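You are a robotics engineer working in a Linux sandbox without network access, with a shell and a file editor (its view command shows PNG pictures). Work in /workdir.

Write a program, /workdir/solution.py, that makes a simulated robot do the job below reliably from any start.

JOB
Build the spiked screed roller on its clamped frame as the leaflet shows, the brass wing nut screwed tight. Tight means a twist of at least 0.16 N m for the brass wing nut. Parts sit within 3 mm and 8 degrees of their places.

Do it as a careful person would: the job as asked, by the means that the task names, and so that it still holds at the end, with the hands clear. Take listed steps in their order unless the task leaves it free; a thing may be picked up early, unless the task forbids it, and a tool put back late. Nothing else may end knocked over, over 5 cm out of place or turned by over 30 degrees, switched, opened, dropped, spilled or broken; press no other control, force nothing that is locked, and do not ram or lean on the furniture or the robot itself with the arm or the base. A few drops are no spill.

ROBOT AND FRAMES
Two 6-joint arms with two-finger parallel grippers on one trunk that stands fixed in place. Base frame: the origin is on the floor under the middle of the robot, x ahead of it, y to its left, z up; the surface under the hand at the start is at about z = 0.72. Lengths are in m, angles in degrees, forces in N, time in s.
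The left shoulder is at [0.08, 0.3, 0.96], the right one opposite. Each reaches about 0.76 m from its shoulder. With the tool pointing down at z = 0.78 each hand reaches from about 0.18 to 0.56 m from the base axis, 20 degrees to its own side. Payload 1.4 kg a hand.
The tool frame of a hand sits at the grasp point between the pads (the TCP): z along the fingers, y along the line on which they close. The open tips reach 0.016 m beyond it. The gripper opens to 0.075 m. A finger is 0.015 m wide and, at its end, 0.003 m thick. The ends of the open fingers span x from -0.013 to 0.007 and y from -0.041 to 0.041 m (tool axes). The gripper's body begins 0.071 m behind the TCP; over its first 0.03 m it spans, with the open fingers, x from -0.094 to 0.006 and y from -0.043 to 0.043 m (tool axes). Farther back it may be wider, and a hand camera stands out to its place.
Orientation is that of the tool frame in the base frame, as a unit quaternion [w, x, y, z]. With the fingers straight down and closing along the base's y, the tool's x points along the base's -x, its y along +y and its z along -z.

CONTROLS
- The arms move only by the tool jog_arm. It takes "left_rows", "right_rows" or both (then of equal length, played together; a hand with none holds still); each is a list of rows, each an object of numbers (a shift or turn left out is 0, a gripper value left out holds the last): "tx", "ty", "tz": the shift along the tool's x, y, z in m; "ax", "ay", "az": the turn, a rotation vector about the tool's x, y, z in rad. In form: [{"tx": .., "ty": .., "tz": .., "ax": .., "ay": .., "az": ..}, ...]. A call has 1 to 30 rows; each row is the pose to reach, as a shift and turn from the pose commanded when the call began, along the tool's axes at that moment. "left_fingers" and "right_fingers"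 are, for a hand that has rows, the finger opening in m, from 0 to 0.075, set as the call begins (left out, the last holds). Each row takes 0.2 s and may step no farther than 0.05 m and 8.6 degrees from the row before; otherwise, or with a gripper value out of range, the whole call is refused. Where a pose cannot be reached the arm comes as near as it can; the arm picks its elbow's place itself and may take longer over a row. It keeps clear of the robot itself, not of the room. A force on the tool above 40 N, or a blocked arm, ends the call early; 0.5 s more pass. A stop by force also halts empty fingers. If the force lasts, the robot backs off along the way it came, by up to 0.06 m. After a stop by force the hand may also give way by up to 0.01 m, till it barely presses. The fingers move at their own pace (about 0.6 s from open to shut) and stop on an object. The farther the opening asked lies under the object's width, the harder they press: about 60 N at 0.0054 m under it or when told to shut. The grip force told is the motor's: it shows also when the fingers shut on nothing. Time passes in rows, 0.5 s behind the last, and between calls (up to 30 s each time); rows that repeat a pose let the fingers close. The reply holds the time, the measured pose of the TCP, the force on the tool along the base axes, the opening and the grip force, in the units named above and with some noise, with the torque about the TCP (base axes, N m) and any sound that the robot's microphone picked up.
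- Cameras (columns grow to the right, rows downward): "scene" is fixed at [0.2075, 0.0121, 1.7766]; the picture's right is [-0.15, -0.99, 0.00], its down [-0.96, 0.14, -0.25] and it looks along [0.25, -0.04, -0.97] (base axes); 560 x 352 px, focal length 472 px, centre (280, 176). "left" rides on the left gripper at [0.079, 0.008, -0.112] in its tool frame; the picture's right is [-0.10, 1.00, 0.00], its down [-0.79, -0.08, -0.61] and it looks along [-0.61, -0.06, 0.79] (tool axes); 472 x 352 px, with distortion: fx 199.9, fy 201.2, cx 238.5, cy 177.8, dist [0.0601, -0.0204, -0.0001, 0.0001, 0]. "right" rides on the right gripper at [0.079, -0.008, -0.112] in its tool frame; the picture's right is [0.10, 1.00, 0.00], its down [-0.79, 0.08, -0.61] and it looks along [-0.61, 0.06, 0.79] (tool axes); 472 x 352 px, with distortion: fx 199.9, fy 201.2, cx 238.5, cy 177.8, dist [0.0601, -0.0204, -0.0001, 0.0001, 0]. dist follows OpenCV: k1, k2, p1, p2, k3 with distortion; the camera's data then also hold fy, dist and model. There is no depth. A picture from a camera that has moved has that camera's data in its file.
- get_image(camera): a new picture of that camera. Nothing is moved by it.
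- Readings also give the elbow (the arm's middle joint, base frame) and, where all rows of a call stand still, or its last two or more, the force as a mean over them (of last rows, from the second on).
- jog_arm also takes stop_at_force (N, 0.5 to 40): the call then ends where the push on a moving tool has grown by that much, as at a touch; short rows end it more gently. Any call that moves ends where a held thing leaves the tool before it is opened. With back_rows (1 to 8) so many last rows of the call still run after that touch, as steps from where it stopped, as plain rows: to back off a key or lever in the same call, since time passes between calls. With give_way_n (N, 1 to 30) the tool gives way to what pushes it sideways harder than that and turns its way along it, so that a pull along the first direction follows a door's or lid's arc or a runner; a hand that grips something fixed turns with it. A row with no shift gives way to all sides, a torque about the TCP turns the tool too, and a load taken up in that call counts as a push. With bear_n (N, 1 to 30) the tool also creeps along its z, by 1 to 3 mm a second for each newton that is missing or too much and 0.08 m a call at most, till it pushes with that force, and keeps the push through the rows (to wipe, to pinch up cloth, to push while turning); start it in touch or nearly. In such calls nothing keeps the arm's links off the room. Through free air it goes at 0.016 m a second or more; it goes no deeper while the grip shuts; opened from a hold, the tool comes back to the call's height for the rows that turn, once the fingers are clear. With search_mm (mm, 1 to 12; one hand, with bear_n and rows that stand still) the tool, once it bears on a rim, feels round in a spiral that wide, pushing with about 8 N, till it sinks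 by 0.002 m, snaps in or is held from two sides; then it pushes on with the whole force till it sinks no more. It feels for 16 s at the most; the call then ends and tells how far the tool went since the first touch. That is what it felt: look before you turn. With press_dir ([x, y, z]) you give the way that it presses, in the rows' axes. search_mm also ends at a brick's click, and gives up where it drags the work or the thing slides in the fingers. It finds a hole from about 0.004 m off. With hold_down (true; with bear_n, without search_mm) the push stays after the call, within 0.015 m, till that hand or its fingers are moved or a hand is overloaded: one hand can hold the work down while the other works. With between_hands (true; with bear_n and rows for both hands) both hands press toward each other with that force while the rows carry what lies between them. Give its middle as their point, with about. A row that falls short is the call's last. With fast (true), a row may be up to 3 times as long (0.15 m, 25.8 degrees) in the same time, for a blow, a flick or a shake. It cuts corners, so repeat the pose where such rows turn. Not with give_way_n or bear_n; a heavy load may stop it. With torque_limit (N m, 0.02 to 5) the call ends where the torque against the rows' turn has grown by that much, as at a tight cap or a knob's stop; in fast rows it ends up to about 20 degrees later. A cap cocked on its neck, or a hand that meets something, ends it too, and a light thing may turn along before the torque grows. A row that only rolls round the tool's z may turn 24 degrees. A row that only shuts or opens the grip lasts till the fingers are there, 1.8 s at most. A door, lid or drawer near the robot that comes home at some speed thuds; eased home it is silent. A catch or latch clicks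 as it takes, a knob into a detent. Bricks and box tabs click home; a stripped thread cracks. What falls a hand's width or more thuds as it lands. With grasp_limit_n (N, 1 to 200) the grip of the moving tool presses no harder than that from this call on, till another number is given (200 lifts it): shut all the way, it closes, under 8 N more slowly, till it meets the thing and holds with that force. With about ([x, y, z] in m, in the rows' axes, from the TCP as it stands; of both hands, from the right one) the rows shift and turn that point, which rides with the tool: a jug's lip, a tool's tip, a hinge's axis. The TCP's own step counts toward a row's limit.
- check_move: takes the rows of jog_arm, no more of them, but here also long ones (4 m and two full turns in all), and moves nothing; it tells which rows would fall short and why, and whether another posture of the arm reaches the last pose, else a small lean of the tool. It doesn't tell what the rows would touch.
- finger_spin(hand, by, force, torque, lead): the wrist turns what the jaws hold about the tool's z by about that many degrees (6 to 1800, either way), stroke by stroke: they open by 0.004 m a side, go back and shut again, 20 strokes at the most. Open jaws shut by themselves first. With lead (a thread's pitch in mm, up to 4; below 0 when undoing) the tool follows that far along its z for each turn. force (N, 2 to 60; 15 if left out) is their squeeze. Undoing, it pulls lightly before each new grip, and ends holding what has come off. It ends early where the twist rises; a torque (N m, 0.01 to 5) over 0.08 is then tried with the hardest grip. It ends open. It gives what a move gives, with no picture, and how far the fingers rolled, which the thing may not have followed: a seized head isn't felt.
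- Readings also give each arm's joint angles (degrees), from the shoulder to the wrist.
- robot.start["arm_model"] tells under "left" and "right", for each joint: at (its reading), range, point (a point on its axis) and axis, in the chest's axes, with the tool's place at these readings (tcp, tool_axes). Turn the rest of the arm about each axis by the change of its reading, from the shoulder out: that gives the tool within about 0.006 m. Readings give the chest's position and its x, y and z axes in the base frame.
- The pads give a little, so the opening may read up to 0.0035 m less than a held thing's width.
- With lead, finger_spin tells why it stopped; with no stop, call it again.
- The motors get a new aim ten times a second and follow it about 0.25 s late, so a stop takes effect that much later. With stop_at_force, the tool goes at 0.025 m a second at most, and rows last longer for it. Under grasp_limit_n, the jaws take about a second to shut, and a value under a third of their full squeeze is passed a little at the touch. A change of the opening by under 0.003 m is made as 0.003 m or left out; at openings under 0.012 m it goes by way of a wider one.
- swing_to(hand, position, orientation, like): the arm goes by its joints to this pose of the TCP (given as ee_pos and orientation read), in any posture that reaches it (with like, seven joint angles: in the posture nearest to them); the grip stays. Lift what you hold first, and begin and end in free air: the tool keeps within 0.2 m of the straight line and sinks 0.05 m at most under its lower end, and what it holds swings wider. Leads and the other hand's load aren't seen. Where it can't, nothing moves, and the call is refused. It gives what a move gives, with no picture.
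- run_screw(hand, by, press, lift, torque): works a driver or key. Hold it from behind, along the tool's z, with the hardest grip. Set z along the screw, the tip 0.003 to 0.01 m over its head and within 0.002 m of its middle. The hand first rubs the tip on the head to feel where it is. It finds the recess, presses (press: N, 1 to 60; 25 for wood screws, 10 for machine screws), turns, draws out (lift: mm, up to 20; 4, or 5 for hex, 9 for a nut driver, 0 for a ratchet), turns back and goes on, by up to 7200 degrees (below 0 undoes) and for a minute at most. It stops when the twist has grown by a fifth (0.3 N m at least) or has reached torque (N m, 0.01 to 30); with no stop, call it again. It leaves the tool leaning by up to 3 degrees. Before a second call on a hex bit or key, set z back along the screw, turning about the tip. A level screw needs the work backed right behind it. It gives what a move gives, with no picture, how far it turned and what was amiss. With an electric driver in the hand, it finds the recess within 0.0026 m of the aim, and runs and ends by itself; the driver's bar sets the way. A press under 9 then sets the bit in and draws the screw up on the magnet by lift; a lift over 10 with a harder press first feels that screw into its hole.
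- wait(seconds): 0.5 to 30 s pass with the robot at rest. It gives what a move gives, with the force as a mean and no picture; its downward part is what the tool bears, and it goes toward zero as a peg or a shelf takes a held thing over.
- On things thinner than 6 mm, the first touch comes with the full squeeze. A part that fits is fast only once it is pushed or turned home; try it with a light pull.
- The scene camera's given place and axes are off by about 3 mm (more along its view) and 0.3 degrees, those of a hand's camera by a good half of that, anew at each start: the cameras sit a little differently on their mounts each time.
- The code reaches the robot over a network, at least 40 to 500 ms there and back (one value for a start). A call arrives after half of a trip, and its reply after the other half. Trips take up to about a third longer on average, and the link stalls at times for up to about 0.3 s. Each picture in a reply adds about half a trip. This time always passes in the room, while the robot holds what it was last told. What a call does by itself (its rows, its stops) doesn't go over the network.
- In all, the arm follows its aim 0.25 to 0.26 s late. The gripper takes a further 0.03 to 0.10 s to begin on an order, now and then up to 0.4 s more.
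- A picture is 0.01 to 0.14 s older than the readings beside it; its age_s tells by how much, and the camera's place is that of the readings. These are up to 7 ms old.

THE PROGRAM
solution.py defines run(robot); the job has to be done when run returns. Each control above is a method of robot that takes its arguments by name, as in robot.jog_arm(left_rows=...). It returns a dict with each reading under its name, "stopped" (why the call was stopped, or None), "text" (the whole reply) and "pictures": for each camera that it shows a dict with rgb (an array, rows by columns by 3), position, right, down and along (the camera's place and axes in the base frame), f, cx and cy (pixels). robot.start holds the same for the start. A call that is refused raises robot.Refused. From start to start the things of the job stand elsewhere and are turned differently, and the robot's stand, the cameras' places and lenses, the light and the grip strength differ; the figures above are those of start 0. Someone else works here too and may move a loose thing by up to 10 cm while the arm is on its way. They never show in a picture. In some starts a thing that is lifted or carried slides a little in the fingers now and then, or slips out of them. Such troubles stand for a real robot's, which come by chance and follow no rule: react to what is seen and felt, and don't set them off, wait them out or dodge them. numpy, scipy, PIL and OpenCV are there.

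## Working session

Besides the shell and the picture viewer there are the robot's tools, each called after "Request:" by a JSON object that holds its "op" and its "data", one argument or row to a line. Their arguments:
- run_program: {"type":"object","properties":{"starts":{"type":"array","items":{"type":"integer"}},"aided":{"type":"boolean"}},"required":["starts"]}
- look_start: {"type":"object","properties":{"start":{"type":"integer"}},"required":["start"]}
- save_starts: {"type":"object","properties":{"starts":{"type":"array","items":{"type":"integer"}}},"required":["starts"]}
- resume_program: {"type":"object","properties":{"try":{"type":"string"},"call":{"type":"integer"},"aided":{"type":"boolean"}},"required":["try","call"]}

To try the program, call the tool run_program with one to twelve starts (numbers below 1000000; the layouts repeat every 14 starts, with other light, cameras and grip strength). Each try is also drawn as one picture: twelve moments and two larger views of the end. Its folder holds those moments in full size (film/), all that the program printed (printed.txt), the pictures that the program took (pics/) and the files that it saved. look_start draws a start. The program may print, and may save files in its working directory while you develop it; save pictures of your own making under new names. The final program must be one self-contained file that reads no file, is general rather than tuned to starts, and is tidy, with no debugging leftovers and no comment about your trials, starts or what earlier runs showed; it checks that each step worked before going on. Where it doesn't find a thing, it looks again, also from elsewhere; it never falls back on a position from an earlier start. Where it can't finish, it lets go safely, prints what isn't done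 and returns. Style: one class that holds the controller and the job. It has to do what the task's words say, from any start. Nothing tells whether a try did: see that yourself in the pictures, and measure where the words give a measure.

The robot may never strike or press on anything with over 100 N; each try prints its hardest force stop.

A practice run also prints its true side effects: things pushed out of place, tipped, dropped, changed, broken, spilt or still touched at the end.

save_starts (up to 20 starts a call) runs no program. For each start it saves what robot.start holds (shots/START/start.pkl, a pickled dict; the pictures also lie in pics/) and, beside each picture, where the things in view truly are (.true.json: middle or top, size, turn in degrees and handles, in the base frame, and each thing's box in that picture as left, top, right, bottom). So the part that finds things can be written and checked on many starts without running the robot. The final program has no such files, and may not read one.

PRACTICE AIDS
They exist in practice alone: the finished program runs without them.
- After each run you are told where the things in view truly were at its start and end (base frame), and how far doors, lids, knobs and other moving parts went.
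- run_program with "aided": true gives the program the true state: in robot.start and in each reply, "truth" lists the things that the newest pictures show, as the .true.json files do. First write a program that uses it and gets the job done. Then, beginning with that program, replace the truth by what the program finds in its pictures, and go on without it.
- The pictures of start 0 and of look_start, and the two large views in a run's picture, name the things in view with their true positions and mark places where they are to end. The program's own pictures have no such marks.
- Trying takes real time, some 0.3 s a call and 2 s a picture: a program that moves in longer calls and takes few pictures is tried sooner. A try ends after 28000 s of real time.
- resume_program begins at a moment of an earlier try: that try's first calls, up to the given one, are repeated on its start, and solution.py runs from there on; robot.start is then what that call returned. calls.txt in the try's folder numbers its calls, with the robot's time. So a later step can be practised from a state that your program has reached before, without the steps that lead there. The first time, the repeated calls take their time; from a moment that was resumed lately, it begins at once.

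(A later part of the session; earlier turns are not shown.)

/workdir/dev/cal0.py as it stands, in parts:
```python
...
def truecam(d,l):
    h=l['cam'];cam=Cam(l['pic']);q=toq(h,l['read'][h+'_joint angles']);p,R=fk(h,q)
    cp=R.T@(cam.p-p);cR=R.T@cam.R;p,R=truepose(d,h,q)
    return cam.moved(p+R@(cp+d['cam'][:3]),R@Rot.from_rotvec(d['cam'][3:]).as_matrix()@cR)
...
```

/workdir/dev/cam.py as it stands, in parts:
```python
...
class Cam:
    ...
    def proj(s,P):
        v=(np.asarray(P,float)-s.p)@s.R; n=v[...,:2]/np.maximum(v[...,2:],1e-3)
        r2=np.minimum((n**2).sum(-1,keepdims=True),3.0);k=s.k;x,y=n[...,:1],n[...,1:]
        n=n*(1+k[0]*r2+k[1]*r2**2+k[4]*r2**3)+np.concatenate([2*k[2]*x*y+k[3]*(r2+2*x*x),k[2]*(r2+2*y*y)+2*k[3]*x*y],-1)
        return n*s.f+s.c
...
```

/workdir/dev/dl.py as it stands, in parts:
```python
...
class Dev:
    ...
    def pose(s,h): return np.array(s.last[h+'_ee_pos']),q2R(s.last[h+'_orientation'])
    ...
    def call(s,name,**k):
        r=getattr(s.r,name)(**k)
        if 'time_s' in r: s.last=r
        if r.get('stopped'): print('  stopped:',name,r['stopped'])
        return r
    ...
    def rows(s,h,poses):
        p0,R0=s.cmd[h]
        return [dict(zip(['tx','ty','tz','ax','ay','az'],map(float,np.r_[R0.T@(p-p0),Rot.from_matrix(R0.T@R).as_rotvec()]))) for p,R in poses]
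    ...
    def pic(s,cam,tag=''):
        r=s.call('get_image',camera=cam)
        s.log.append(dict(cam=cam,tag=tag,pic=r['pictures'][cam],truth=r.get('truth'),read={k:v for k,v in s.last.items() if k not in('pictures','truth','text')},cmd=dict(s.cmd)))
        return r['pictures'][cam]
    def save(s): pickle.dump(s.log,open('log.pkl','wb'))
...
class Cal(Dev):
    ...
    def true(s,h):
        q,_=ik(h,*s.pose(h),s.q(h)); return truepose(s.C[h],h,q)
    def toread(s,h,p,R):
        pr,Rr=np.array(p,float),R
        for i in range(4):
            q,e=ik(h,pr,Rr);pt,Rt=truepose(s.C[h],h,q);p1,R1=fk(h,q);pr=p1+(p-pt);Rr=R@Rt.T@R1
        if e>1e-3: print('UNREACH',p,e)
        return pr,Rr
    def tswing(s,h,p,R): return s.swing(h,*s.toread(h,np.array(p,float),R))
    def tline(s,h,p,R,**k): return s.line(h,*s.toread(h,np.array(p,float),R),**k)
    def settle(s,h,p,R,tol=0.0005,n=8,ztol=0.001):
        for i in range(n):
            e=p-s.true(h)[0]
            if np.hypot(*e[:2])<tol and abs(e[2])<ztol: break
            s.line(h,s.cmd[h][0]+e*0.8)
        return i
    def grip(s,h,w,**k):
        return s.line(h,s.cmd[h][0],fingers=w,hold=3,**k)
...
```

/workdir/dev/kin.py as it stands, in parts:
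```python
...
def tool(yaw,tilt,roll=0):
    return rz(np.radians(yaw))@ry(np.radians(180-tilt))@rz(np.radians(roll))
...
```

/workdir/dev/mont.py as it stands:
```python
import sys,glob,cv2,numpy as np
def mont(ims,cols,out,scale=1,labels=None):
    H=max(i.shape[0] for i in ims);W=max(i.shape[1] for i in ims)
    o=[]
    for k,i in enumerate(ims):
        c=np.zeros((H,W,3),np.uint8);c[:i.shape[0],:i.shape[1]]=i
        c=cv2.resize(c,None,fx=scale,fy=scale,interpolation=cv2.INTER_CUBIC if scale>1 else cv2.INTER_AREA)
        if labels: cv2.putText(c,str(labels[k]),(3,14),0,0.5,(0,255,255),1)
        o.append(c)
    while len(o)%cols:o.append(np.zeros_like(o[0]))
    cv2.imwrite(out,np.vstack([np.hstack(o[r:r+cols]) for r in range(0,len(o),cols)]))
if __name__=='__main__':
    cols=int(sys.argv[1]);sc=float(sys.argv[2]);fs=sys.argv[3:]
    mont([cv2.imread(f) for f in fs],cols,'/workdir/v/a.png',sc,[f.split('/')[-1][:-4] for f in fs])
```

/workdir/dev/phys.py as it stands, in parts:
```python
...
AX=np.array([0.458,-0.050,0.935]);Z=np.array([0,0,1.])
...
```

Request:
{"op": "resume_program", "data": {
  "try": "009_start0",
  "call": 276,
  "aided": true
}}

```text
start 0: the program ran to its end; ended at 459 s after 61 calls; force stops 0; side effects: none; picture: runs/014_start0/film.png
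truly, at the start (base frame, m): six-sided core middle [0.508, -0.156, 0.798], turned -96.0 degrees; spike ring middle [0.308, -0.086, 0.728], turned 174.0 degrees; spike ring middle [0.394, -0.1, 0.728], turned -7.0 degrees; spike ring middle [0.439, 0.061, 0.728], turned -27.0 degrees; spike ring middle [0.443, 0.186, 0.728], turned -119.0 degrees; spike ring middle [0.33, 0.232, 0.728], turned 45.0 degrees; spike ring middle [0.539, 0.131, 0.728], turned -2.0 degrees; spike ring middle [0.633, 0.009, 0.728], turned 121.0 degrees; spike ring middle [0.645, 0.155, 0.728], turned -83.0 degrees; end disc middle [0.574, -0.259, 0.726], turned 6.0 degrees; end disc middle [0.433, -0.184, 0.726], turned 179.0 degrees; steel collar middle [0.424, -0.308, 0.725], turned -45.0 degrees; brass wing nut middle [0.434, -0.378, 0.728], turned 26.0 degrees; square walnut block middle [0.413, 0.342, 0.73], turned -91.0 degrees; short walnut block middle [0.343, 0.325, 0.73], turned -91.0 degrees; short walnut block middle [0.483, 0.325, 0.73], turned -89.0 degrees
truly, at the end (base frame, m): six-sided core middle [0.458, -0.05, 0.838], turned -61.0 degrees; spike ring middle [0.458, -0.05, 0.782], turned 179.0 degrees; spike ring middle [0.458, -0.05, 0.798], turned -1.0 degrees; spike ring middle [0.458, -0.05, 0.814], turned -61.0 degrees; spike ring middle [0.458, -0.05, 0.83], turned -121.0 degrees; spike ring middle [0.33, 0.232, 0.728], turned 45.0 degrees; spike ring middle [0.458, -0.05, 0.846], turned 1.0 degrees; spike ring middle [0.458, -0.05, 0.878], turned 121.0 degrees; spike ring middle [0.458, -0.05, 0.862], turned -119.0 degrees; end disc middle [0.458, -0.051, 0.908], turned 30.0 degrees; end disc middle [0.458, -0.05, 0.768], turned -121.0 degrees; steel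 collar middle [0.458, -0.05, 0.919], turned -13.0 degrees; brass wing nut middle [0.458, -0.05, 0.943], turned 173.0 degrees; peg block middle [0.505, -0.154, 0.74], turned -96.0 degrees; short walnut block middle [0.483, 0.325, 0.73], turned -89.0 degrees; square walnut block middle [0.413, 0.342, 0.73], turned -91.0 degrees
truly, parts that move: blue mailer left inner wall turns from 90 (shut) to 0 (open) degrees: -0 at the start, -0 to -0 on the way, -0 at the end; blue mailer left wall top turns from 90 (shut) to 0 (open) degrees: -0 at the start, -0 to -0 on the way, -0 at the end
[ 0.4 -0.4  0.7]
  nut pre [([0.434, -0.378, 0.728], 26.0, 90)]
w 0.0384 59.9
base off [11.   0.  16.8]
  nut held [([0.434, -0.376, 0.783], 29.0, 90)]
0.0384
  nut mid [([0.429, -0.347, 0.781], 53.0, 75)]
0.0384
  nut mid [([0.427, -0.315, 0.783], 82.0, 55)]
0.0384
  nut mid [([0.424, -0.282, 0.785], 110.0, 33)]
0.0384
  nut mid [([0.42, -0.249, 0.788], 134.0, 16)]
  nut held2 [([0.42, -0.249, 0.788], 134.0, 16)]
  nut down [([0.422, -0.248, 0.732], 134.0, 16)]
None
  nut stood [([0.42, -0.251, 0.73], 135.0, 0)]
  nut pre2 [([0.42, -0.251, 0.73], 135.0, 0)]
w 0.0147 59.8
hub off [-1.2  0.  15.7]
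  nut above [([0.461, -0.051, 0.962], -148.0, 1)]
start [-0.   0.6  9.5] [-2.5, -1.4, -1.4] [0.01, -0.01, -0.01] 0.0147 None
  sweep [-4.1 -0.4  4.9] [-5.8 -0.1  0. ] [-1.7  1.9 -1.3] [-3.2  1.1 -1.5] [2.7, 0.2, 3.7]
swept [-1.2 -3.1 -1.5] [2.7, 0.2, 3.7] [-0.21, 0.23, 0.03] 0.0138 None
  nut  [([0.458, -0.05, 0.944], -75.0, 0)]
turn 65 [-2.3 -1.8 -1.5] [2.0, -1.4, 3.0] [0.09, 0.11, 0.0] 0.0138 None
turn 43 [-2.7 -1.8 -1.5] [1.2, -0.9, 3.8] [-0.13, 0.29, 0.06] 0.0138 None
turn 21 [-3.2 -1.2 -1.9] [0.1, -0.9, 2.6] [0.04, 0.33, 0.07] 0.0138 None
turn -1 [-3.3 -0.8 -1.9] [-2.4, -2.2, 0.6] [0.05, 0.01, 0.03] 0.0138 None
turn -23 [-2.7 -1.  -2.2] [-5.4, -4.6, 1.1] [0.09, 0.01, 0.04] 0.0138 None
  nut  [([0.458, -0.05, 0.943], 176.0, 0)]
relaxed [-2.5 -1.3 -2. ] [-6.9, -4.7, -1.9] [0.27, -0.46, -0.01] 0.0138 None
pull [-3.3  0.1 -1.6] [-2.2, -2.3, -3.0] [0.26, -0.22, 0.06] 0.0138 None
relaxed [-3.1 -0.2 -1.4] [0.5, 0.5, -1.2] [0.12, 0.04, 0.11] 0.0138 None
open [-1.2 -0.8 -0.8] [-0.5, -0.2, -0.5] [0.03, 0.01, 0.01] 0.0602 None
  nut  [([0.458, -0.05, 0.943], 173.0, 0)]
  nut  [([0.458, -0.05, 0.943], 173.0, 0)]
```

```bash
cd /workdir
tail -3 runs/014_start0/calls.txt; cat > solution.py <<'EOF'
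import sys; sys.path.insert(0,'/workdir/dev')
from phys import *
def nut(d,h,tag=''):
    d.pic(h,tag);t=[t for t in d.log[-1]['truth'] if 'nut' in t['name'][-4:]];print('  nut',tag,[(x['centre'],x['yaw'],x['tilt']) for x in t]);return t[0] if t else None
def run(robot):
  d=Cal(robot,0)
  try:
    h='right';t=nut(d,'left');R=tool(32,35);p,R0=d.true(h)
    d.tswing(h,p+Z*0.04,R0);d.tline(h,AX+Z*0.05,R,fingers=0.0,hold=3)
    tip=np.array([-0.0035,0,0.016]);base=t['centre'][2]-0.0105
    a0=np.radians(t['yaw']+90);rad=0.016
    def at(a,z): return np.r_[AX[:2]+rad*np.array([np.cos(a),np.sin(a)]),z]-R@tip
    g=at(a0,base+0.016);d.tline(h,g+Z*0.02,R);d.tline(h,g,R,step=0.005);d.settle(h,g,R,tol=0.001,n=3);nut(d,h,'in')
    corr=d.cmd[h][0]-d.toread(h,g,R)[0];corr[:2]=0;print('corr',corr*1000)
    a=a0
    for k in range(36):
        A=a-np.radians(np.arange(1,7)*15);a=A[-1]
        poses=[d.toread(h,at(x,base+0.016-0.00125*(a0-x)/6.283),R) for x in A];poses=[(p+corr,r) for p,r in poses]
        r=d.call('jog_arm',right_rows=d.rows(h,poses));d.cmd[h]=poses[-1]
        p,R1=d.true(h);e=p+R1@tip-AX;lag=(np.degrees(np.arctan2(e[1],e[0])-a)+180)%360-180
        print(k,'r %.1f lag %.0f z %.1f'%(np.hypot(*e[:2])*1000,lag,e[2]*1000),d.last[h+'_ft_force'],r.get('heard'),end='')
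        if k%4==3 or lag>40: t=nut(d,'left')
        else: print()
        if lag>40: break
    p,R1=d.true(h);d.tline(h,p,R);d.tline(h,p+Z*0.03,R,fingers=0.05);t=nut(d,'left');nut(d,h)
  finally: d.save()
EOF
```

```text
335 456.4 s get_image
336 459.1 s wait
337 459.2 s get_image
```

Request:
{"op": "resume_program", "data": {
  "try": "014_start0",
  "call": 336,
  "aided": true
}}

```text
start 0: the program ran to its end; ended at 472 s after 13 calls; force stops 0; side effects: none; picture: runs/015_start0/film.png
truly, at the start (base frame, m): six-sided core middle [0.508, -0.156, 0.798], turned -96.0 degrees; spike ring middle [0.308, -0.086, 0.728], turned 174.0 degrees; spike ring middle [0.394, -0.1, 0.728], turned -7.0 degrees; spike ring middle [0.439, 0.061, 0.728], turned -27.0 degrees; spike ring middle [0.443, 0.186, 0.728], turned -119.0 degrees; spike ring middle [0.33, 0.232, 0.728], turned 45.0 degrees; spike ring middle [0.539, 0.131, 0.728], turned -2.0 degrees; spike ring middle [0.633, 0.009, 0.728], turned 121.0 degrees; spike ring middle [0.645, 0.155, 0.728], turned -83.0 degrees; end disc middle [0.574, -0.259, 0.726], turned 6.0 degrees; end disc middle [0.433, -0.184, 0.726], turned 179.0 degrees; steel collar middle [0.424, -0.308, 0.725], turned -45.0 degrees; brass wing nut middle [0.434, -0.378, 0.728], turned 26.0 degrees; square walnut block middle [0.413, 0.342, 0.73], turned -91.0 degrees; short walnut block middle [0.343, 0.325, 0.73], turned -91.0 degrees; short walnut block middle [0.483, 0.325, 0.73], turned -89.0 degrees
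truly, at the end (base frame, m): six-sided core middle [0.458, -0.05, 0.838], turned -61.0 degrees; spike ring middle [0.458, -0.05, 0.782], turned 179.0 degrees; spike ring middle [0.458, -0.05, 0.798], turned -1.0 degrees; spike ring middle [0.458, -0.05, 0.814], turned -61.0 degrees; spike ring middle [0.458, -0.05, 0.83], turned -121.0 degrees; spike ring middle [0.33, 0.232, 0.728], turned 45.0 degrees; spike ring middle [0.458, -0.05, 0.846], turned 1.0 degrees; spike ring middle [0.458, -0.05, 0.878], turned 121.0 degrees; spike ring middle [0.458, -0.05, 0.862], turned -119.0 degrees; end disc middle [0.458, -0.051, 0.908], turned 30.0 degrees; end disc middle [0.458, -0.05, 0.768], turned -121.0 degrees; steel collar middle [0.458, -0.05, 0.919], turned -13.0 degrees; brass wing nut middle [0.458, -0.05, 0.943], turned 146.0 degrees; peg block middle [0.505, -0.154, 0.74], turned -96.0 degrees; short walnut block middle [0.343, 0.325, 0.73], turned -91.0 degrees; short walnut block middle [0.483, 0.325, 0.73], turned -89.0 degrees
truly, parts that move: blue mailer left inner wall turns from 90 (shut) to 0 (open) degrees: -0 at the start, -0 to -0 on the way, -0 at the end; blue mailer left wall top turns from 90 (shut) to 0 (open) degrees: -0 at the start, -0 to -0 on the way, -0 at the end
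  nut  [([0.458, -0.05, 0.943], 173.0, 0)]
  nut in [([0.458, -0.05, 0.943], 173.0, 0)]
corr [0. 0. 0.]
0 r 16.8 lag 20 z 11.6 [-2.1, -2.1, -1.8] None
1 r 11.7 lag 112 z 7.2 [-6.6, -5.8, 1.7] None  nut  [([0.458, -0.05, 0.943], 173.0, 0)]
  nut  [([0.458, -0.05, 0.943], 146.0, 0)]
  nut  [([0.458, -0.05, 0.943], 146.0, 0)]
```

```bash
cd /workdir; cat > /tmp/s.py <<'EOF'
import sys;sys.path.insert(0,'dev')
import pickle,cv2,numpy as np
from mont import mont
ims=[];lab=[]
for run in sys.argv[1:]:
    L=pickle.load(open(f'runs/{run}/log.pkl','rb'))
    for l in L:
        t=[t for t in l['truth'] if t['name'].endswith('nut') and 'box' in t]
        if not t: continue
        b=t[0]['box'];cx,cy=int((b[0]+b[2])/2),int((b[1]+b[3])/2)
        im=cv2.getRectSubPix(np.ascontiguousarray(l['pic']['rgb'][...,::-1]),(130,110),(cx,cy))[::-1,::-1];ims.append(np.ascontiguousarray(im));lab.append(run[:3]+l['cam']+l['tag'])
mont(ims,3,'v/a.png',3.5,lab)
EOF
python /tmp/s.py 015_start0
```

```text
Traceback (most recent call last):
  File "/tmp/s.py", line 12, in <module>
    mont(ims,3,'v/a.png',3.5,lab)
    ~~~~^^^^^^^^^^^^^^^^^^^^^^^^^
  File "/workdir/dev/mont.py", line 3, in mont
    H=max(i.shape[0] for i in ims);W=max(i.shape[1] for i in ims)
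ValueError: max() iterable argument is empty
```

View /workdir/v/a.png

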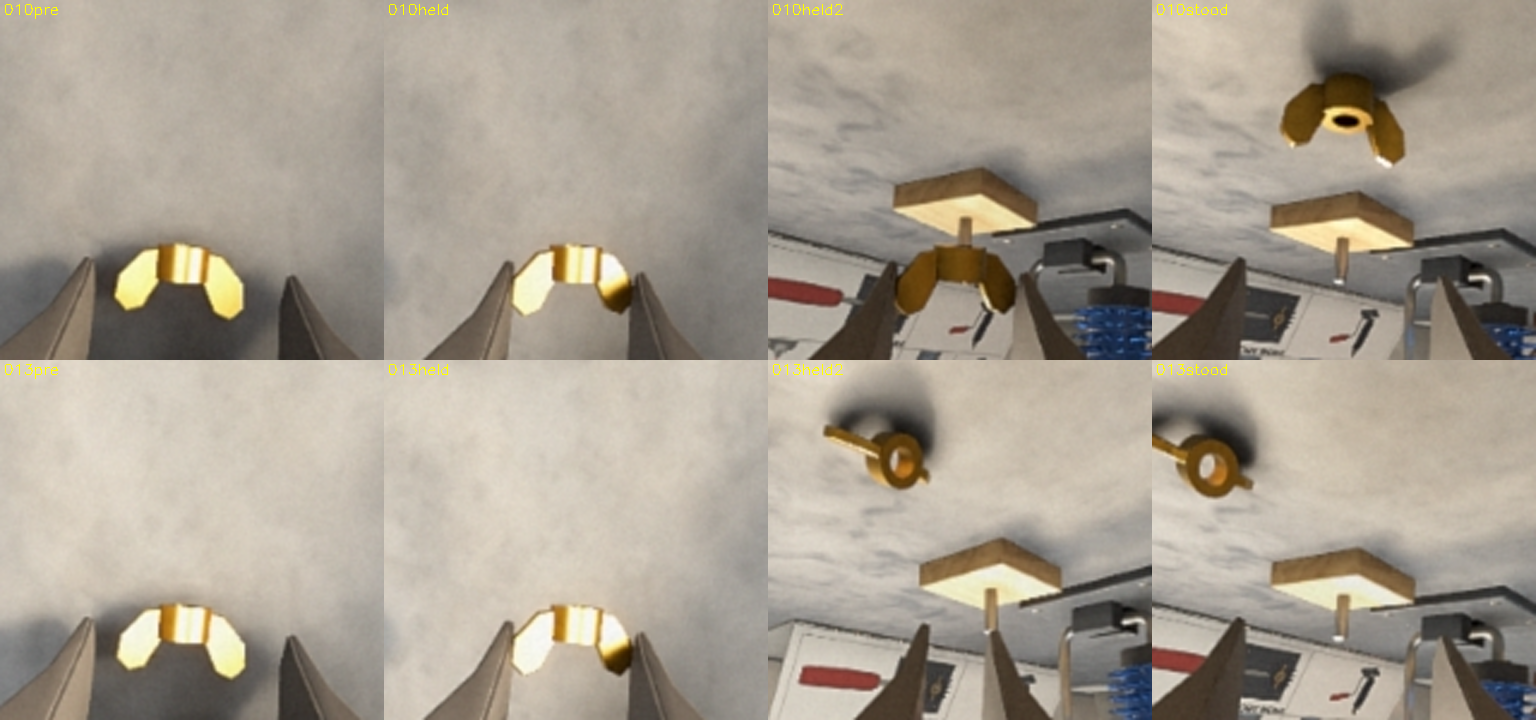

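```bash
cd /workdir; cat > /tmp/s.py <<'EOF'
import sys;sys.path.insert(0,'dev')
import pickle,cv2,numpy as np
from mont import mont
from phys import *
C=pickle.load(open('dev/cal.pkl','rb'))
ims=[];lab=[]
for run in sys.argv[1:]:
    L=pickle.load(open(f'runs/{run}/log.pkl','rb'))
    for l in L:
        cx,cy=truecam(C[0,l['cam']],l).proj(AX+Z*0.008)
        im=cv2.getRectSubPix(np.ascontiguousarray(l['pic']['rgb'][...,::-1]),(130,110),(cx,cy))[::-1,::-1];ims.append(np.ascontiguousarray(im));lab.append(run[:3]+l['cam']+l['tag'])
mont(ims,3,'v/a.png',3.5,lab)
EOF
python /tmp/s.py 015_start0
```

```text
(no output)
```

View /workdir/v/a.png

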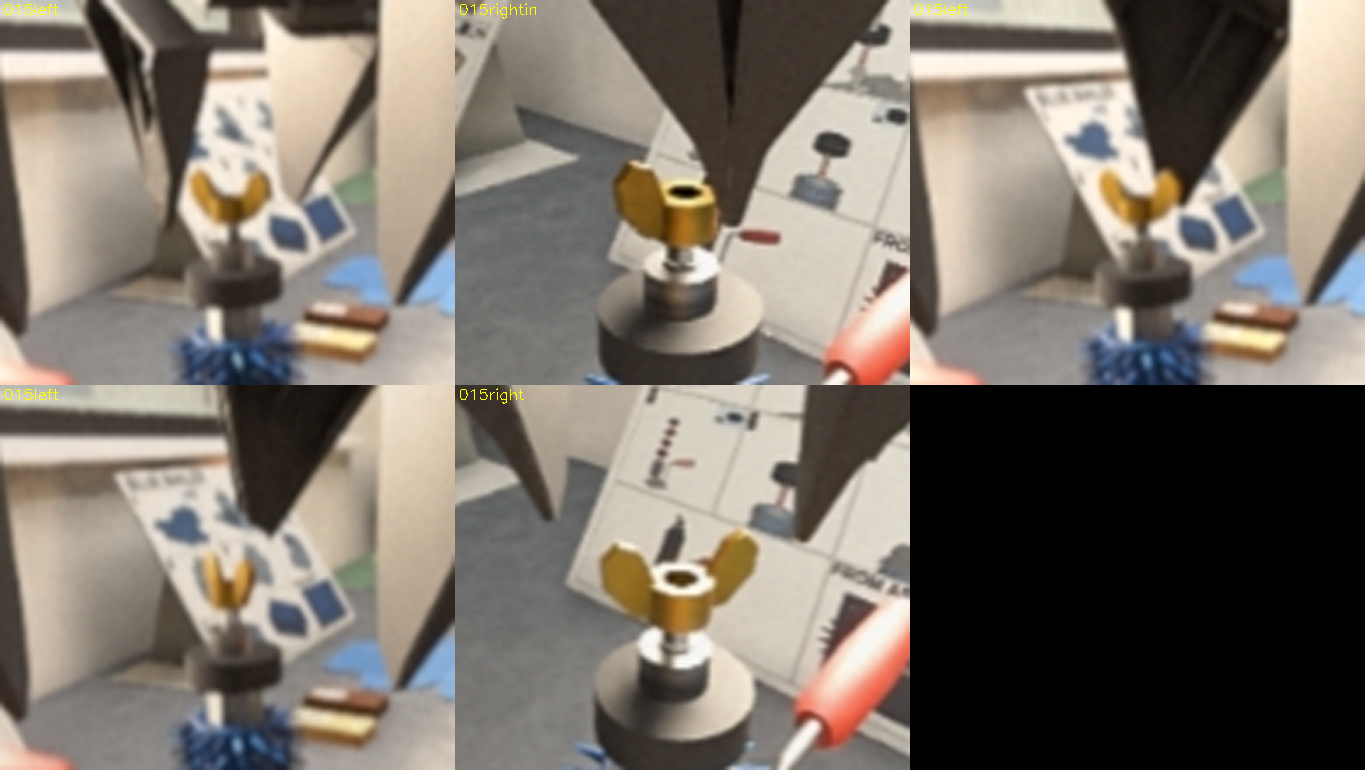

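```bash
cd /workdir
cat > solution.py <<'EOF'
import sys; sys.path.insert(0,'/workdir/dev')
from phys import *
def nut(d,h,tag=''):
    d.pic(h,tag);t=[t for t in d.log[-1]['truth'] if 'nut' in t['name'][-4:]];print('  nut',tag,[(x['centre'][2],x['yaw']) for x in t]);return t[0] if t else None
def run(robot):
  d=Cal(robot,0)
  try:
    h='right';t=nut(d,'left');p,R0=d.true(h)
    d.tswing(h,p+Z*0.04,R0)
    off=np.array([-0.002,0,0.012]);base=t['centre'][2]-0.0105
    def yawnow(): R=d.true(h)[1];return np.degrees(np.arctan2(-R[0,1],R[1,1]))
    def turn(y0,y1,z,step=8,**k):
        n=int(np.ceil(abs(y1-y0)/step));poses=[]
        for y in np.linspace(y0,y1,n+1)[1:]:
            R=tool(y,40);poses.append(d.toread(h,np.r_[AX[:2],z]-R@off,R))
        r=d.call('jog_arm',right_rows=d.rows(h,poses),**k);d.cmd[h]=poses[-1] if not r['stopped'] else d.pose(h);return r
    R=tool(83,40);g=np.r_[AX[:2],base+0.006]-R@off;d.tline(h,g+Z*0.04,R,fingers=0.055);d.tline(h,g,R,step=0.01)
    for k in range(34):
        z=base+0.006
        d.grip(h,0.0);w=d.last[h+'_gripper_width'];m0=d.last[h+'_moment'];y0=yawnow()
        r=turn(83,-7,z,torque_limit=0.5);y=yawnow();p,R=d.true(h)
        print(k,w,d.last[h+'_gripper_width'],'yaw %.1f %.1f'%(y0,y),m0[2],d.last[h+'_moment'][2],(p+R@off-np.r_[AX[:2],z])*1000,r.get('heard'),end='')
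        t=nut(d,'left')
        if r['stopped']: break
        base=max(0.924,base-0.00125/4)
        d.grip(h,0.055);turn(-7,83,base+0.006)
  finally: d.save()
EOF
```

```text
(no output)
```

Request:
{"op": "resume_program", "data": {
  "try": "014_start0",
  "call": 336,
  "aided": true
}}

```text
start 0: the program ran to its end; ended at 697 s after 122 calls; force stops 0; side effects: sr nut is still touched; picture: runs/016_start0/film.png
truly, at the start (base frame, m): six-sided core middle [0.508, -0.156, 0.798], turned -96.0 degrees; spike ring middle [0.308, -0.086, 0.728], turned 174.0 degrees; spike ring middle [0.394, -0.1, 0.728], turned -7.0 degrees; spike ring middle [0.439, 0.061, 0.728], turned -27.0 degrees; spike ring middle [0.443, 0.186, 0.728], turned -119.0 degrees; spike ring middle [0.33, 0.232, 0.728], turned 45.0 degrees; spike ring middle [0.539, 0.131, 0.728], turned -2.0 degrees; spike ring middle [0.633, 0.009, 0.728], turned 121.0 degrees; spike ring middle [0.645, 0.155, 0.728], turned -83.0 degrees; end disc middle [0.574, -0.259, 0.726], turned 6.0 degrees; end disc middle [0.433, -0.184, 0.726], turned 179.0 degrees; steel collar middle [0.424, -0.308, 0.725], turned -45.0 degrees; brass wing nut middle [0.434, -0.378, 0.728], turned 26.0 degrees; square walnut block middle [0.413, 0.342, 0.73], turned -91.0 degrees; short walnut block middle [0.343, 0.325, 0.73], turned -91.0 degrees; short walnut block middle [0.483, 0.325, 0.73], turned -89.0 degrees
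truly, at the end (base frame, m): six-sided core middle [0.458, -0.05, 0.838], turned -61.0 degrees; spike ring middle [0.458, -0.05, 0.782], turned 179.0 degrees; spike ring middle [0.458, -0.05, 0.798], turned -1.0 degrees; spike ring middle [0.458, -0.05, 0.814], turned -61.0 degrees; spike ring middle [0.458, -0.05, 0.83], turned -121.0 degrees; spike ring middle [0.33, 0.232, 0.728], turned 45.0 degrees; spike ring middle [0.458, -0.05, 0.846], turned 0.0 degrees; spike ring middle [0.458, -0.05, 0.878], turned 119.0 degrees; spike ring middle [0.458, -0.05, 0.862], turned -120.0 degrees; end disc middle [0.458, -0.05, 0.908], turned 28.0 degrees; end disc middle [0.458, -0.05, 0.768], turned -121.0 degrees; steel collar middle [0.459, -0.05, 0.919], turned -20.0 degrees; brass wing nut middle [0.458, -0.05, 0.936], turned -75.0 degrees; peg block middle [0.505, -0.154, 0.74], turned -96.0 degrees; short walnut block middle [0.343, 0.325, 0.73], turned -91.0 degrees; short walnut block middle [0.483, 0.325, 0.73], turned -89.0 degrees
  nut  [(0.943, 173.0)]
0 0.0384 0.0384 yaw 82.9 -6.7 -0.03 0.11 [-0.9 -0.7  1.6] None  nut  [(0.943, 83.0)]
1 0.0147 0.0147 yaw 83.1 -6.7 0.0 0.11 [ 0.7 -1.4  1.4] None  nut  [(0.943, -7.0)]
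2 0.0384 0.0384 yaw 82.9 -6.9 -0.04 0.08 [ 1.4 -1.   0.5] None  nut  [(0.942, -97.0)]
3 0.0147 0.0147 yaw 83.0 -6.8 0.04 0.11 [ 1.3 -0.7  0.3] None  nut  [(0.942, 173.0)]
4 0.0384 0.0384 yaw 83.0 -6.8 -0.03 0.09 [ 0.5 -1.2  0.7] None  nut  [(0.942, 83.0)]
5 0.0147 0.0147 yaw 83.1 -6.6 -0.03 0.06 [ 1.  -0.6  0. ] None  nut  [(0.941, -7.0)]
6 0.0384 0.0384 yaw 82.9 -6.9 0.0 0.11 [-0.1 -0.7  1.2] None  nut  [(0.941, -97.0)]
7 0.0147 0.0147 yaw 83.1 -6.6 -0.01 0.15 [ 1.  -0.8  1. ] None  nut  [(0.941, 174.0)]
8 0.0384 0.0384 yaw 82.9 -6.9 -0.04 0.07 [ 0.7 -0.5  0.1] None  nut  [(0.94, 84.0)]
9 0.0147 0.0147 yaw 82.9 -6.8 -0.04 0.08 [-0.1 -0.9  0.9] None  nut  [(0.94, -5.0)]
10 0.0384 0.0384 yaw 83.0 -6.8 -0.03 0.07 [ 0.6 -0.6  0.6] None  nut  [(0.94, -95.0)]
11 0.0147 0.0147 yaw 82.8 -6.8 0.03 0.06 [ 0.3 -0.9  0.7] None  nut  [(0.939, 176.0)]
12 0.0384 0.0384 yaw 82.9 -6.9 -0.06 0.1 [-0.1 -0.5 -0.2] None  nut  [(0.939, 86.0)]
13 0.0147 0.0147 yaw 83.0 -6.7 -0.06 0.08 [ 0.8 -0.7 -0.1] None  nut  [(0.939, -3.0)]
14 0.0384 0.0384 yaw 83.1 -6.8 -0.03 0.06 [ 0.6 -0.8  0.6] None  nut  [(0.939, -93.0)]
15 0.0147 0.0147 yaw 83.0 -6.6 -0.03 0.09 [ 0.4 -0.9  0.5] None  nut  [(0.938, 177.0)]
16 0.0384 0.0384 yaw 83.0 -6.9 -0.01 0.06 [ 0.6 -0.6 -0. ] None  nut  [(0.938, 87.0)]
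17 0.0147 0.0147 yaw 83.1 -6.6 -0.04 0.11 [ 1.6 -1.6 -0.4] None  nut  [(0.938, -1.0)]
18 0.0384 0.0384 yaw 82.9 -6.6 -0.02 0.05 [ 0.7 -0.6  0.8] None  nut  [(0.937, -91.0)]
19 0.0147 0.0147 yaw 82.9 -6.8 -0.04 0.1 [ 0.1 -0.4  0.8] None  nut  [(0.937, -180.0)]
20 0.0384 0.0384 yaw 83.0 -7.0 -0.06 0.05 [ 0.3 -0.7  1. ] None  nut  [(0.937, 90.0)]
21 0.0147 0.0144 yaw 82.8 -6.7 -0.03 0.11 [ 2.  -0.9  0.8] None  nut  [(0.936, 2.0)]
22 0.0381 0.0358 yaw 83.2 -8.1 0.0 -0.18 [ 5.5 -1.3  2.4] None  nut  [(0.936, -74.0)]
  stopped: jog_arm stopped in row 2 (right hand): the torque grew by the amount asked; the commanded pose is now the measured one
23 0.0141 0.0141 yaw 83.4 83.6 0.43 0.54 [-1.4  3.3  2.3] None  nut  [(0.936, -75.0)]
```

```bash
cd /workdir
python - <<'EOF'
import sys;sys.path.insert(0,'dev')
import pickle,cv2,numpy as np
from mont import mont
from phys import *
C=pickle.load(open('dev/cal.pkl','rb'))
L=pickle.load(open(f'runs/016_start0/log.pkl','rb'));ims=[]
for l in L[-6:]:
    print([(t['name'][-6:],t['foot_top_z']) for t in l['truth'] if abs(t['centre'][0]-.458)<.003 and t['centre'][2]>.83 and 'ring' not in t['name']])
    cx,cy=truecam(C[0,l['cam']],l).proj(AX-Z*0.004)
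    im=cv2.getRectSubPix(np.ascontiguousarray(l['pic']['rgb'][...,::-1]),(90,76),(cx,cy))[::-1,::-1];ims.append(np.ascontiguousarray(im))
mont(ims,3,'v/a.png',5)
EOF
```

```text
[('d core', [0.774, 0.902]), ('d disc', [0.902, 0.914]), ('collar', [0.914, 0.924]), ('ng nut', [0.927, 0.948])]
[('d core', [0.774, 0.902]), ('d disc', [0.902, 0.914]), ('collar', [0.914, 0.924]), ('ng nut', [0.926, 0.948])]
[('d core', [0.774, 0.902]), ('d disc', [0.902, 0.914]), ('collar', [0.914, 0.924]), ('ng nut', [0.926, 0.947])]
[('d core', [0.774, 0.902]), ('d disc', [0.902, 0.914]), ('collar', [0.914, 0.924]), ('ng nut', [0.926, 0.947])]
[('d core', [0.774, 0.902]), ('d disc', [0.902, 0.914]), ('collar', [0.914, 0.924]), ('ng nut', [0.926, 0.947])]
[('d core', [0.774, 0.902]), ('d disc', [0.902, 0.914]), ('collar', [0.914, 0.924]), ('ng nut', [0.926, 0.947])]
```

View /workdir/v/a.png

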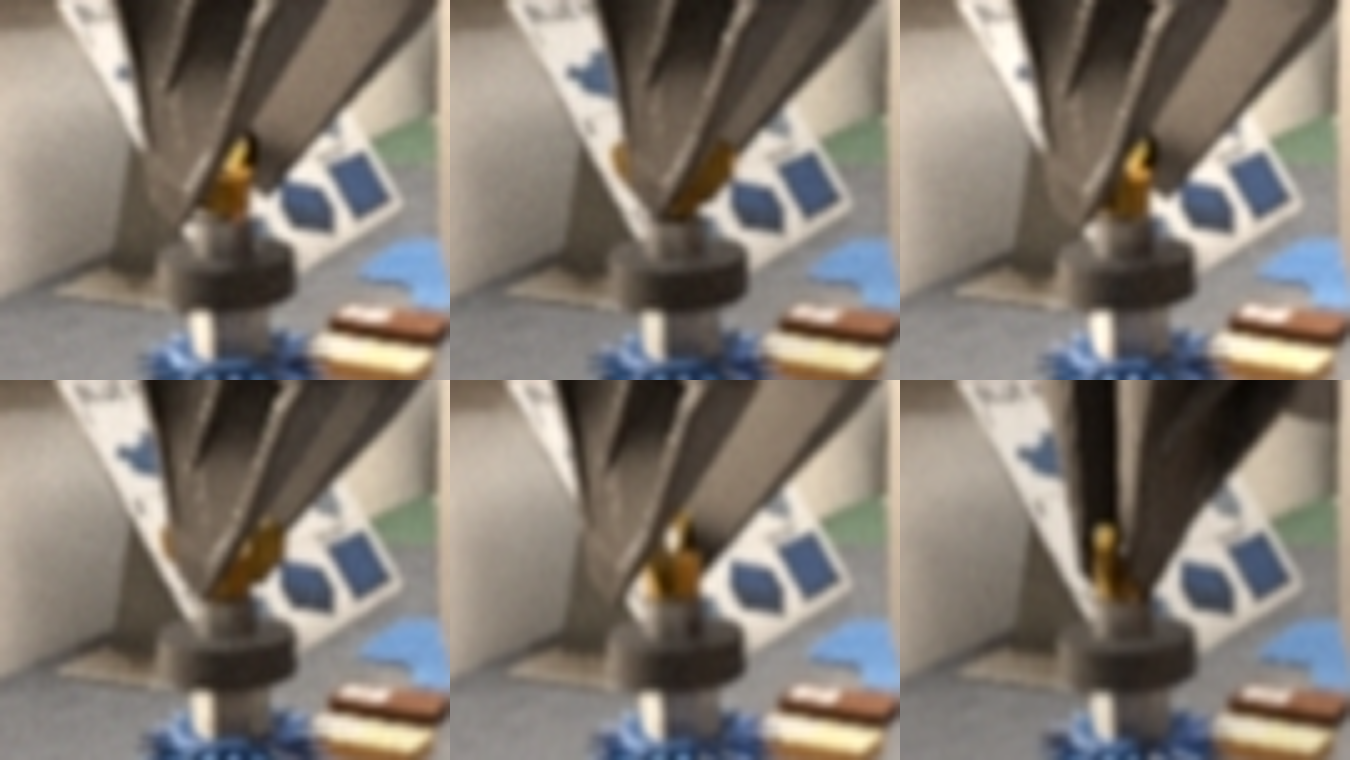

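```bash
cd /workdir; tail -2 runs/016_start0/calls.txt; cat > solution.py <<'EOF'
import sys; sys.path.insert(0,'/workdir/dev')
from phys import *
def nut(d,h,tag=''):
    d.pic(h,tag);t=[t for t in d.log[-1]['truth'] if 'nut' in t['name'][-4:]];print('  nut',tag,[(x['foot_top_z'][0],x['yaw']) for x in t]);return t[0] if t else None
def run(robot):
  d=Cal(robot,0)
  try:
    h='right';d.grip(h,0.055);p,R0=d.true(h)
    d.tswing(h,p+Z*0.04,R0);t=nut(d,'left')
    off=np.array([-0.002,0,0.012]);base=0.9255
    def yawnow(): R=d.true(h)[1];return np.degrees(np.arctan2(-R[0,1],R[1,1]))
    def turn(y0,y1,z,step=8,**k):
        n=int(np.ceil(abs(y1-y0)/step));poses=[]
        for y in np.linspace(y0,y1,n+1)[1:]:
            R=tool(y,40);poses.append(d.toread(h,np.r_[AX[:2],z]-R@off,R))
        r=d.call('jog_arm',right_rows=d.rows(h,poses),**k);d.cmd[h]=poses[-1] if not r['stopped'] else d.pose(h);return r
    y=t['yaw']%180;z=base+0.006
    R=tool(y,40);g=np.r_[AX[:2],z]-R@off;d.tline(h,g+Z*0.04,R,fingers=0.055);d.tline(h,g,R,step=0.01)
    turn(y,y+5,z);turn(y+5,y,z);print('free',yawnow(),d.last[h+'_moment'],d.last[h+'_ft_force'])
    d.grip(h,0.0)
    for k in range(18):
        p,R=d.true(h);print(k,'cmd %.1f yaw %.1f'%(y,yawnow()),d.last[h+'_gripper_width'],d.last[h+'_moment'],d.last[h+'_ft_force'],(p+R@off-np.r_[AX[:2],z])*1000,d.last.get('heard'),end='');nut(d,'left')
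        r=turn(y,y-4,z);y-=4
        if r['stopped']: break
    d.grip(h,0.055);nut(d,'left');d.tline(h,g+Z*0.05,R);nut(d,'left')
  finally: d.save()
EOF
```

```text
457 697.1 s jog_arm
458 697.2 s get_image
```

Request:
{"op": "resume_program", "data": {
  "try": "016_start0",
  "call": 453,
  "aided": true
}}

```text
start 0: the program ran to its end; ended at 724 s after 48 calls; force stops 0; side effects: none; picture: runs/017_start0/film.png
truly, at the start (base frame, m): six-sided core middle [0.508, -0.156, 0.798], turned -96.0 degrees; spike ring middle [0.308, -0.086, 0.728], turned 174.0 degrees; spike ring middle [0.394, -0.1, 0.728], turned -7.0 degrees; spike ring middle [0.439, 0.061, 0.728], turned -27.0 degrees; spike ring middle [0.443, 0.186, 0.728], turned -119.0 degrees; spike ring middle [0.33, 0.232, 0.728], turned 45.0 degrees; spike ring middle [0.539, 0.131, 0.728], turned -2.0 degrees; spike ring middle [0.633, 0.009, 0.728], turned 121.0 degrees; spike ring middle [0.645, 0.155, 0.728], turned -83.0 degrees; end disc middle [0.574, -0.259, 0.726], turned 6.0 degrees; end disc middle [0.433, -0.184, 0.726], turned 179.0 degrees; steel collar middle [0.424, -0.308, 0.725], turned -45.0 degrees; brass wing nut middle [0.434, -0.378, 0.728], turned 26.0 degrees; square walnut block middle [0.413, 0.342, 0.73], turned -91.0 degrees; short walnut block middle [0.343, 0.325, 0.73], turned -91.0 degrees; short walnut block middle [0.483, 0.325, 0.73], turned -89.0 degrees
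truly, at the end (base frame, m): six-sided core middle [0.458, -0.05, 0.838], turned -61.0 degrees; spike ring middle [0.458, -0.05, 0.782], turned 179.0 degrees; spike ring middle [0.458, -0.05, 0.798], turned -1.0 degrees; spike ring middle [0.458, -0.05, 0.814], turned -61.0 degrees; spike ring middle [0.458, -0.05, 0.83], turned -121.0 degrees; spike ring middle [0.33, 0.232, 0.728], turned 45.0 degrees; spike ring middle [0.458, -0.05, 0.846], turned 0.0 degrees; spike ring middle [0.458, -0.05, 0.878], turned 120.0 degrees; spike ring middle [0.458, -0.05, 0.862], turned -120.0 degrees; end disc middle [0.458, -0.05, 0.908], turned 28.0 degrees; end disc middle [0.458, -0.05, 0.768], turned -121.0 degrees; steel collar middle [0.458, -0.05, 0.919], turned -47.0 degrees; brass wing nut middle [0.458, -0.05, 0.936], turned -75.0 degrees; peg block middle [0.505, -0.154, 0.74], turned -96.0 degrees; short walnut block middle [0.343, 0.325, 0.73], turned -91.0 degrees; short walnut block middle [0.483, 0.325, 0.73], turned -89.0 degrees
  nut  [(0.926, -75.0)]
free 105.33353803005056 [0.04, 0.03, 0.04] [8.5, 2.3, 1.5]
0 cmd 105.0 yaw 105.0 0.0154 [0.01, -0.01, 0.03] [1.8, 1.2, -0.5] [-1.9 -0.3 -2.4] None  nut  [(0.926, -75.0)]
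1 cmd 101.0 yaw 101.2 0.0154 [-0.08, 0.03, 0.03] [5.7, 1.9, 1.3] [-1.  -1.6 -2. ] None  nut  [(0.926, -75.0)]
2 cmd 97.0 yaw 97.2 0.0154 [-0.04, 0.01, 0.0] [4.0, 0.7, 0.6] [-1.7 -0.3 -2.1] None  nut  [(0.926, -75.0)]
3 cmd 93.0 yaw 93.2 0.0154 [0.01, 0.02, 0.04] [3.1, -0.3, 1.6] [-1.7 -0.  -2.2] None  nut  [(0.926, -75.0)]
4 cmd 89.0 yaw 89.3 0.0154 [0.06, -0.05, 0.0] [-3.6, -2.0, -0.4] [-1.9 -0.3 -2.6] None  nut  [(0.926, -75.0)]
5 cmd 85.0 yaw 84.9 0.0154 [0.0, -0.04, -0.04] [-6.1, -0.8, 0.5] [-0.8 -1.4 -2.2] None  nut  [(0.926, -75.0)]
6 cmd 81.0 yaw 81.8 0.0154 [-0.06, 0.22, 0.35] [3.5, 0.0, 2.0] [-1.4  0.1 -1.8] None  nut  [(0.926, -75.0)]
7 cmd 77.0 yaw 79.7 0.0157 [-0.23, 0.77, 1.04] [5.1, -0.7, 0.9] [-1.1  0.3 -1.8] None  nut  [(0.926, -75.0)]
8 cmd 73.0 yaw 76.7 0.0166 [0.01, 0.85, 1.41] [8.6, -1.1, 1.8] [-0.6  0.5 -1.7] None  nut  [(0.926, -75.0)]
9 cmd 69.0 yaw 73.2 0.0176 [-0.04, 0.8, 1.36] [4.1, -2.3, -0.1] [ 0.1  0.7 -2. ] None  nut  [(0.926, -75.0)]
10 cmd 65.0 yaw 70.1 0.0186 [-0.14, 0.86, 1.7] [6.2, -3.5, 2.0] [ 0.8  0.9 -2. ] None  nut  [(0.926, -75.0)]
11 cmd 61.0 yaw 66.8 0.0198 [-0.09, 0.7, 1.7] [1.6, -3.8, -1.1] [ 1.   0.4 -2.2] None  nut  [(0.926, -75.0)]
12 cmd 57.0 yaw 62.8 0.0211 [0.01, 0.81, 1.84] [8.2, -2.6, 1.6] [ 1.5 -0.3 -1.4] None  nut  [(0.926, -75.0)]
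13 cmd 53.0 yaw 58.4 0.0221 [0.2, 0.71, 1.62] [3.3, -5.2, 1.2] [ 0.9 -2.  -2. ] None  nut  [(0.926, -75.0)]
14 cmd 49.0 yaw 53.2 0.023 [0.22, 0.78, 1.4] [7.0, -2.8, 3.0] [ 0.3 -3.7 -2. ] None  nut  [(0.925, -75.0)]
15 cmd 45.0 yaw 48.6 0.0237 [0.3, 0.64, 1.16] [-0.3, -5.7, 0.3] [-0.5 -5.2 -2.3] None  nut  [(0.925, -75.0)]
16 cmd 41.0 yaw 43.8 0.0243 [0.36, 0.63, 0.97] [3.1, -4.9, 2.9] [-1.2 -6.2 -2.5] None  nut  [(0.925, -75.0)]
17 cmd 37.0 yaw 38.7 0.0246 [0.4, 0.5, 0.75] [0.9, -4.9, 3.2] [-2.4 -7.  -2.6] None  nut  [(0.925, -75.0)]
  nut  [(0.926, -75.0)]
  nut  [(0.926, -75.0)]
```

```bash
cd /workdir
python - <<'EOF'
import json,glob,numpy as np,pickle
for i in range(14):
    T={}
    for f in glob.glob(f'shots/{i}/pics/*.true.json'):
        j=json.load(open(f));j=j if isinstance(j,list) else j.get('things',j)
        for t in j:
            c=t.get('centre') or t.get('middle') or t.get('top');T[(t['name'],tuple(c))]=t
    o=[]
    for (n,c),t in sorted(T.items()):
        if n=='spike ring': continue
        o.append(f"{n.replace('six-sided ','').replace('brass wing ','').replace('steel ','').replace('end ','')}({c[0]:.2f},{c[1]:.2f}"+(f",top {t['foot_top_z'][1]:.2f},{t['size'][0]:.2f}x{t['size'][1]:.2f}" if not any(k in n for k in('core','nut','collar','disc','peg')) and 'foot_top_z' in t else '')+(f",y{t['yaw']:.0f}" if 'nut' in n else '')+')')
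    print(i,' '.join(o))
EOF
python dev/mont.py 4 0.72 $(for i in $(seq 0 13); do cp shots/$i/pics/000_scene.png /tmp/sc$i.png; echo /tmp/sc$i.png; done)
```

```text
0 nut(0.43,-0.38,y26) disc(0.43,-0.18) disc(0.57,-0.26) short walnut block(0.34,0.33,y-91) short walnut block(0.48,0.33,y-89) core(0.51,-0.16) square walnut block(0.41,0.34,y-91) collar(0.42,-0.31)
1 nut(0.26,-0.16,y22) disc(0.34,-0.38) disc(0.42,-0.29) long walnut block(0.36,0.40,y-89) short walnut block(0.43,0.28,y-89) core(0.53,-0.19) square walnut block(0.36,0.29,y-91) collar(0.32,-0.15)
2 blue mailer left inner wall(0.40,-0.41) nut(0.36,-0.15,y-90) disc(0.32,-0.01) disc(0.53,-0.19) short walnut block(0.34,0.42,y-91) core(0.59,0.02) square walnut block(0.41,0.44,y-91) collar(0.52,-0.06)
3 nut(0.32,-0.18,y-111) disc(0.25,-0.02) disc(0.57,-0.24) long walnut block(0.36,0.40,y-89) long walnut block(0.43,0.40,y-90) short walnut block(0.43,0.28,y-89) core(0.46,-0.19) square walnut block(0.36,0.29,y-91)
4 blue mailer left inner wall(0.40,-0.36) blue mailer left outer wall(0.40,-0.43) blue mailer left wall top(0.40,-0.40) nut(0.30,0.14,y163) disc(0.33,0.05) disc(0.40,0.07) core(0.58,0.01) collar(0.48,-0.06)
5 nut(0.49,-0.04,y98) disc(0.39,-0.38) disc(0.41,-0.05) short walnut block(0.34,0.28,y-91) short walnut block(0.48,0.28,y-89) core(0.56,-0.23) square walnut block(0.41,0.29,y-91) collar(0.42,-0.32)
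6 blue mailer left inner wall(0.40,-0.41) nut(0.33,-0.19,y176) disc(0.28,0.13) disc(0.48,-0.21) short walnut block(0.34,0.42,y-91) core(0.62,-0.02) square walnut block(0.41,0.44,y-91) collar(0.35,-0.08)
7 nut(0.43,-0.20,y157) disc(0.39,-0.13) disc(0.63,-0.08) short walnut block(0.34,0.33,y-91) short walnut block(0.48,0.33,y-89) core(0.51,-0.16) square walnut block(0.41,0.34,y-91) collar(0.60,-0.14)
8 nut(0.57,-0.21,y96) disc(0.31,-0.41) disc(0.43,-0.52) long walnut block(0.29,0.24,y-90) long walnut block(0.36,0.24,y-89) long walnut block(0.43,0.24,y-90) core(0.60,-0.29) collar(0.51,-0.37)
9 blue mailer left inner wall(0.40,-0.36) blue mailer left outer wall(0.40,-0.43) blue mailer left wall top(0.40,-0.40) nut(0.31,-0.11,y99) disc(0.42,-0.13) disc(0.63,0.04) core(0.55,-0.03) collar(0.47,-0.06)
10 nut(0.51,-0.22,y-139) disc(0.33,0.18) disc(0.39,-0.26) short walnut block(0.34,0.38,y-91) short walnut block(0.48,0.38,y-89) core(0.59,-0.07) square walnut block(0.41,0.39,y-91) collar(0.27,0.13)
11 nut(0.48,-0.22,y-35) disc(0.28,-0.26) disc(0.41,-0.38) long walnut block(0.43,0.40,y-90) short walnut block(0.43,0.28,y-89) core(0.55,-0.23) square walnut block(0.36,0.29,y-91) collar(0.40,-0.28)
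12 nut(0.52,-0.29,y-92) disc(0.23,-0.21) disc(0.36,-0.26) peg block(0.41,-0.33) roller leaflet(0.62,-0.39,top 0.98,0.42x0.19) short walnut block(0.58,0.23,y-136) core(0.41,-0.33) collar(0.17,-0.15)
13 nut(0.38,-0.15,y-30) disc(0.46,-0.23) disc(0.48,-0.14) short walnut block(0.39,0.38,y-91) short walnut block(0.53,0.38,y-89) core(0.62,-0.15) square walnut block(0.46,0.39,y-91) collar(0.49,-0.09)
```

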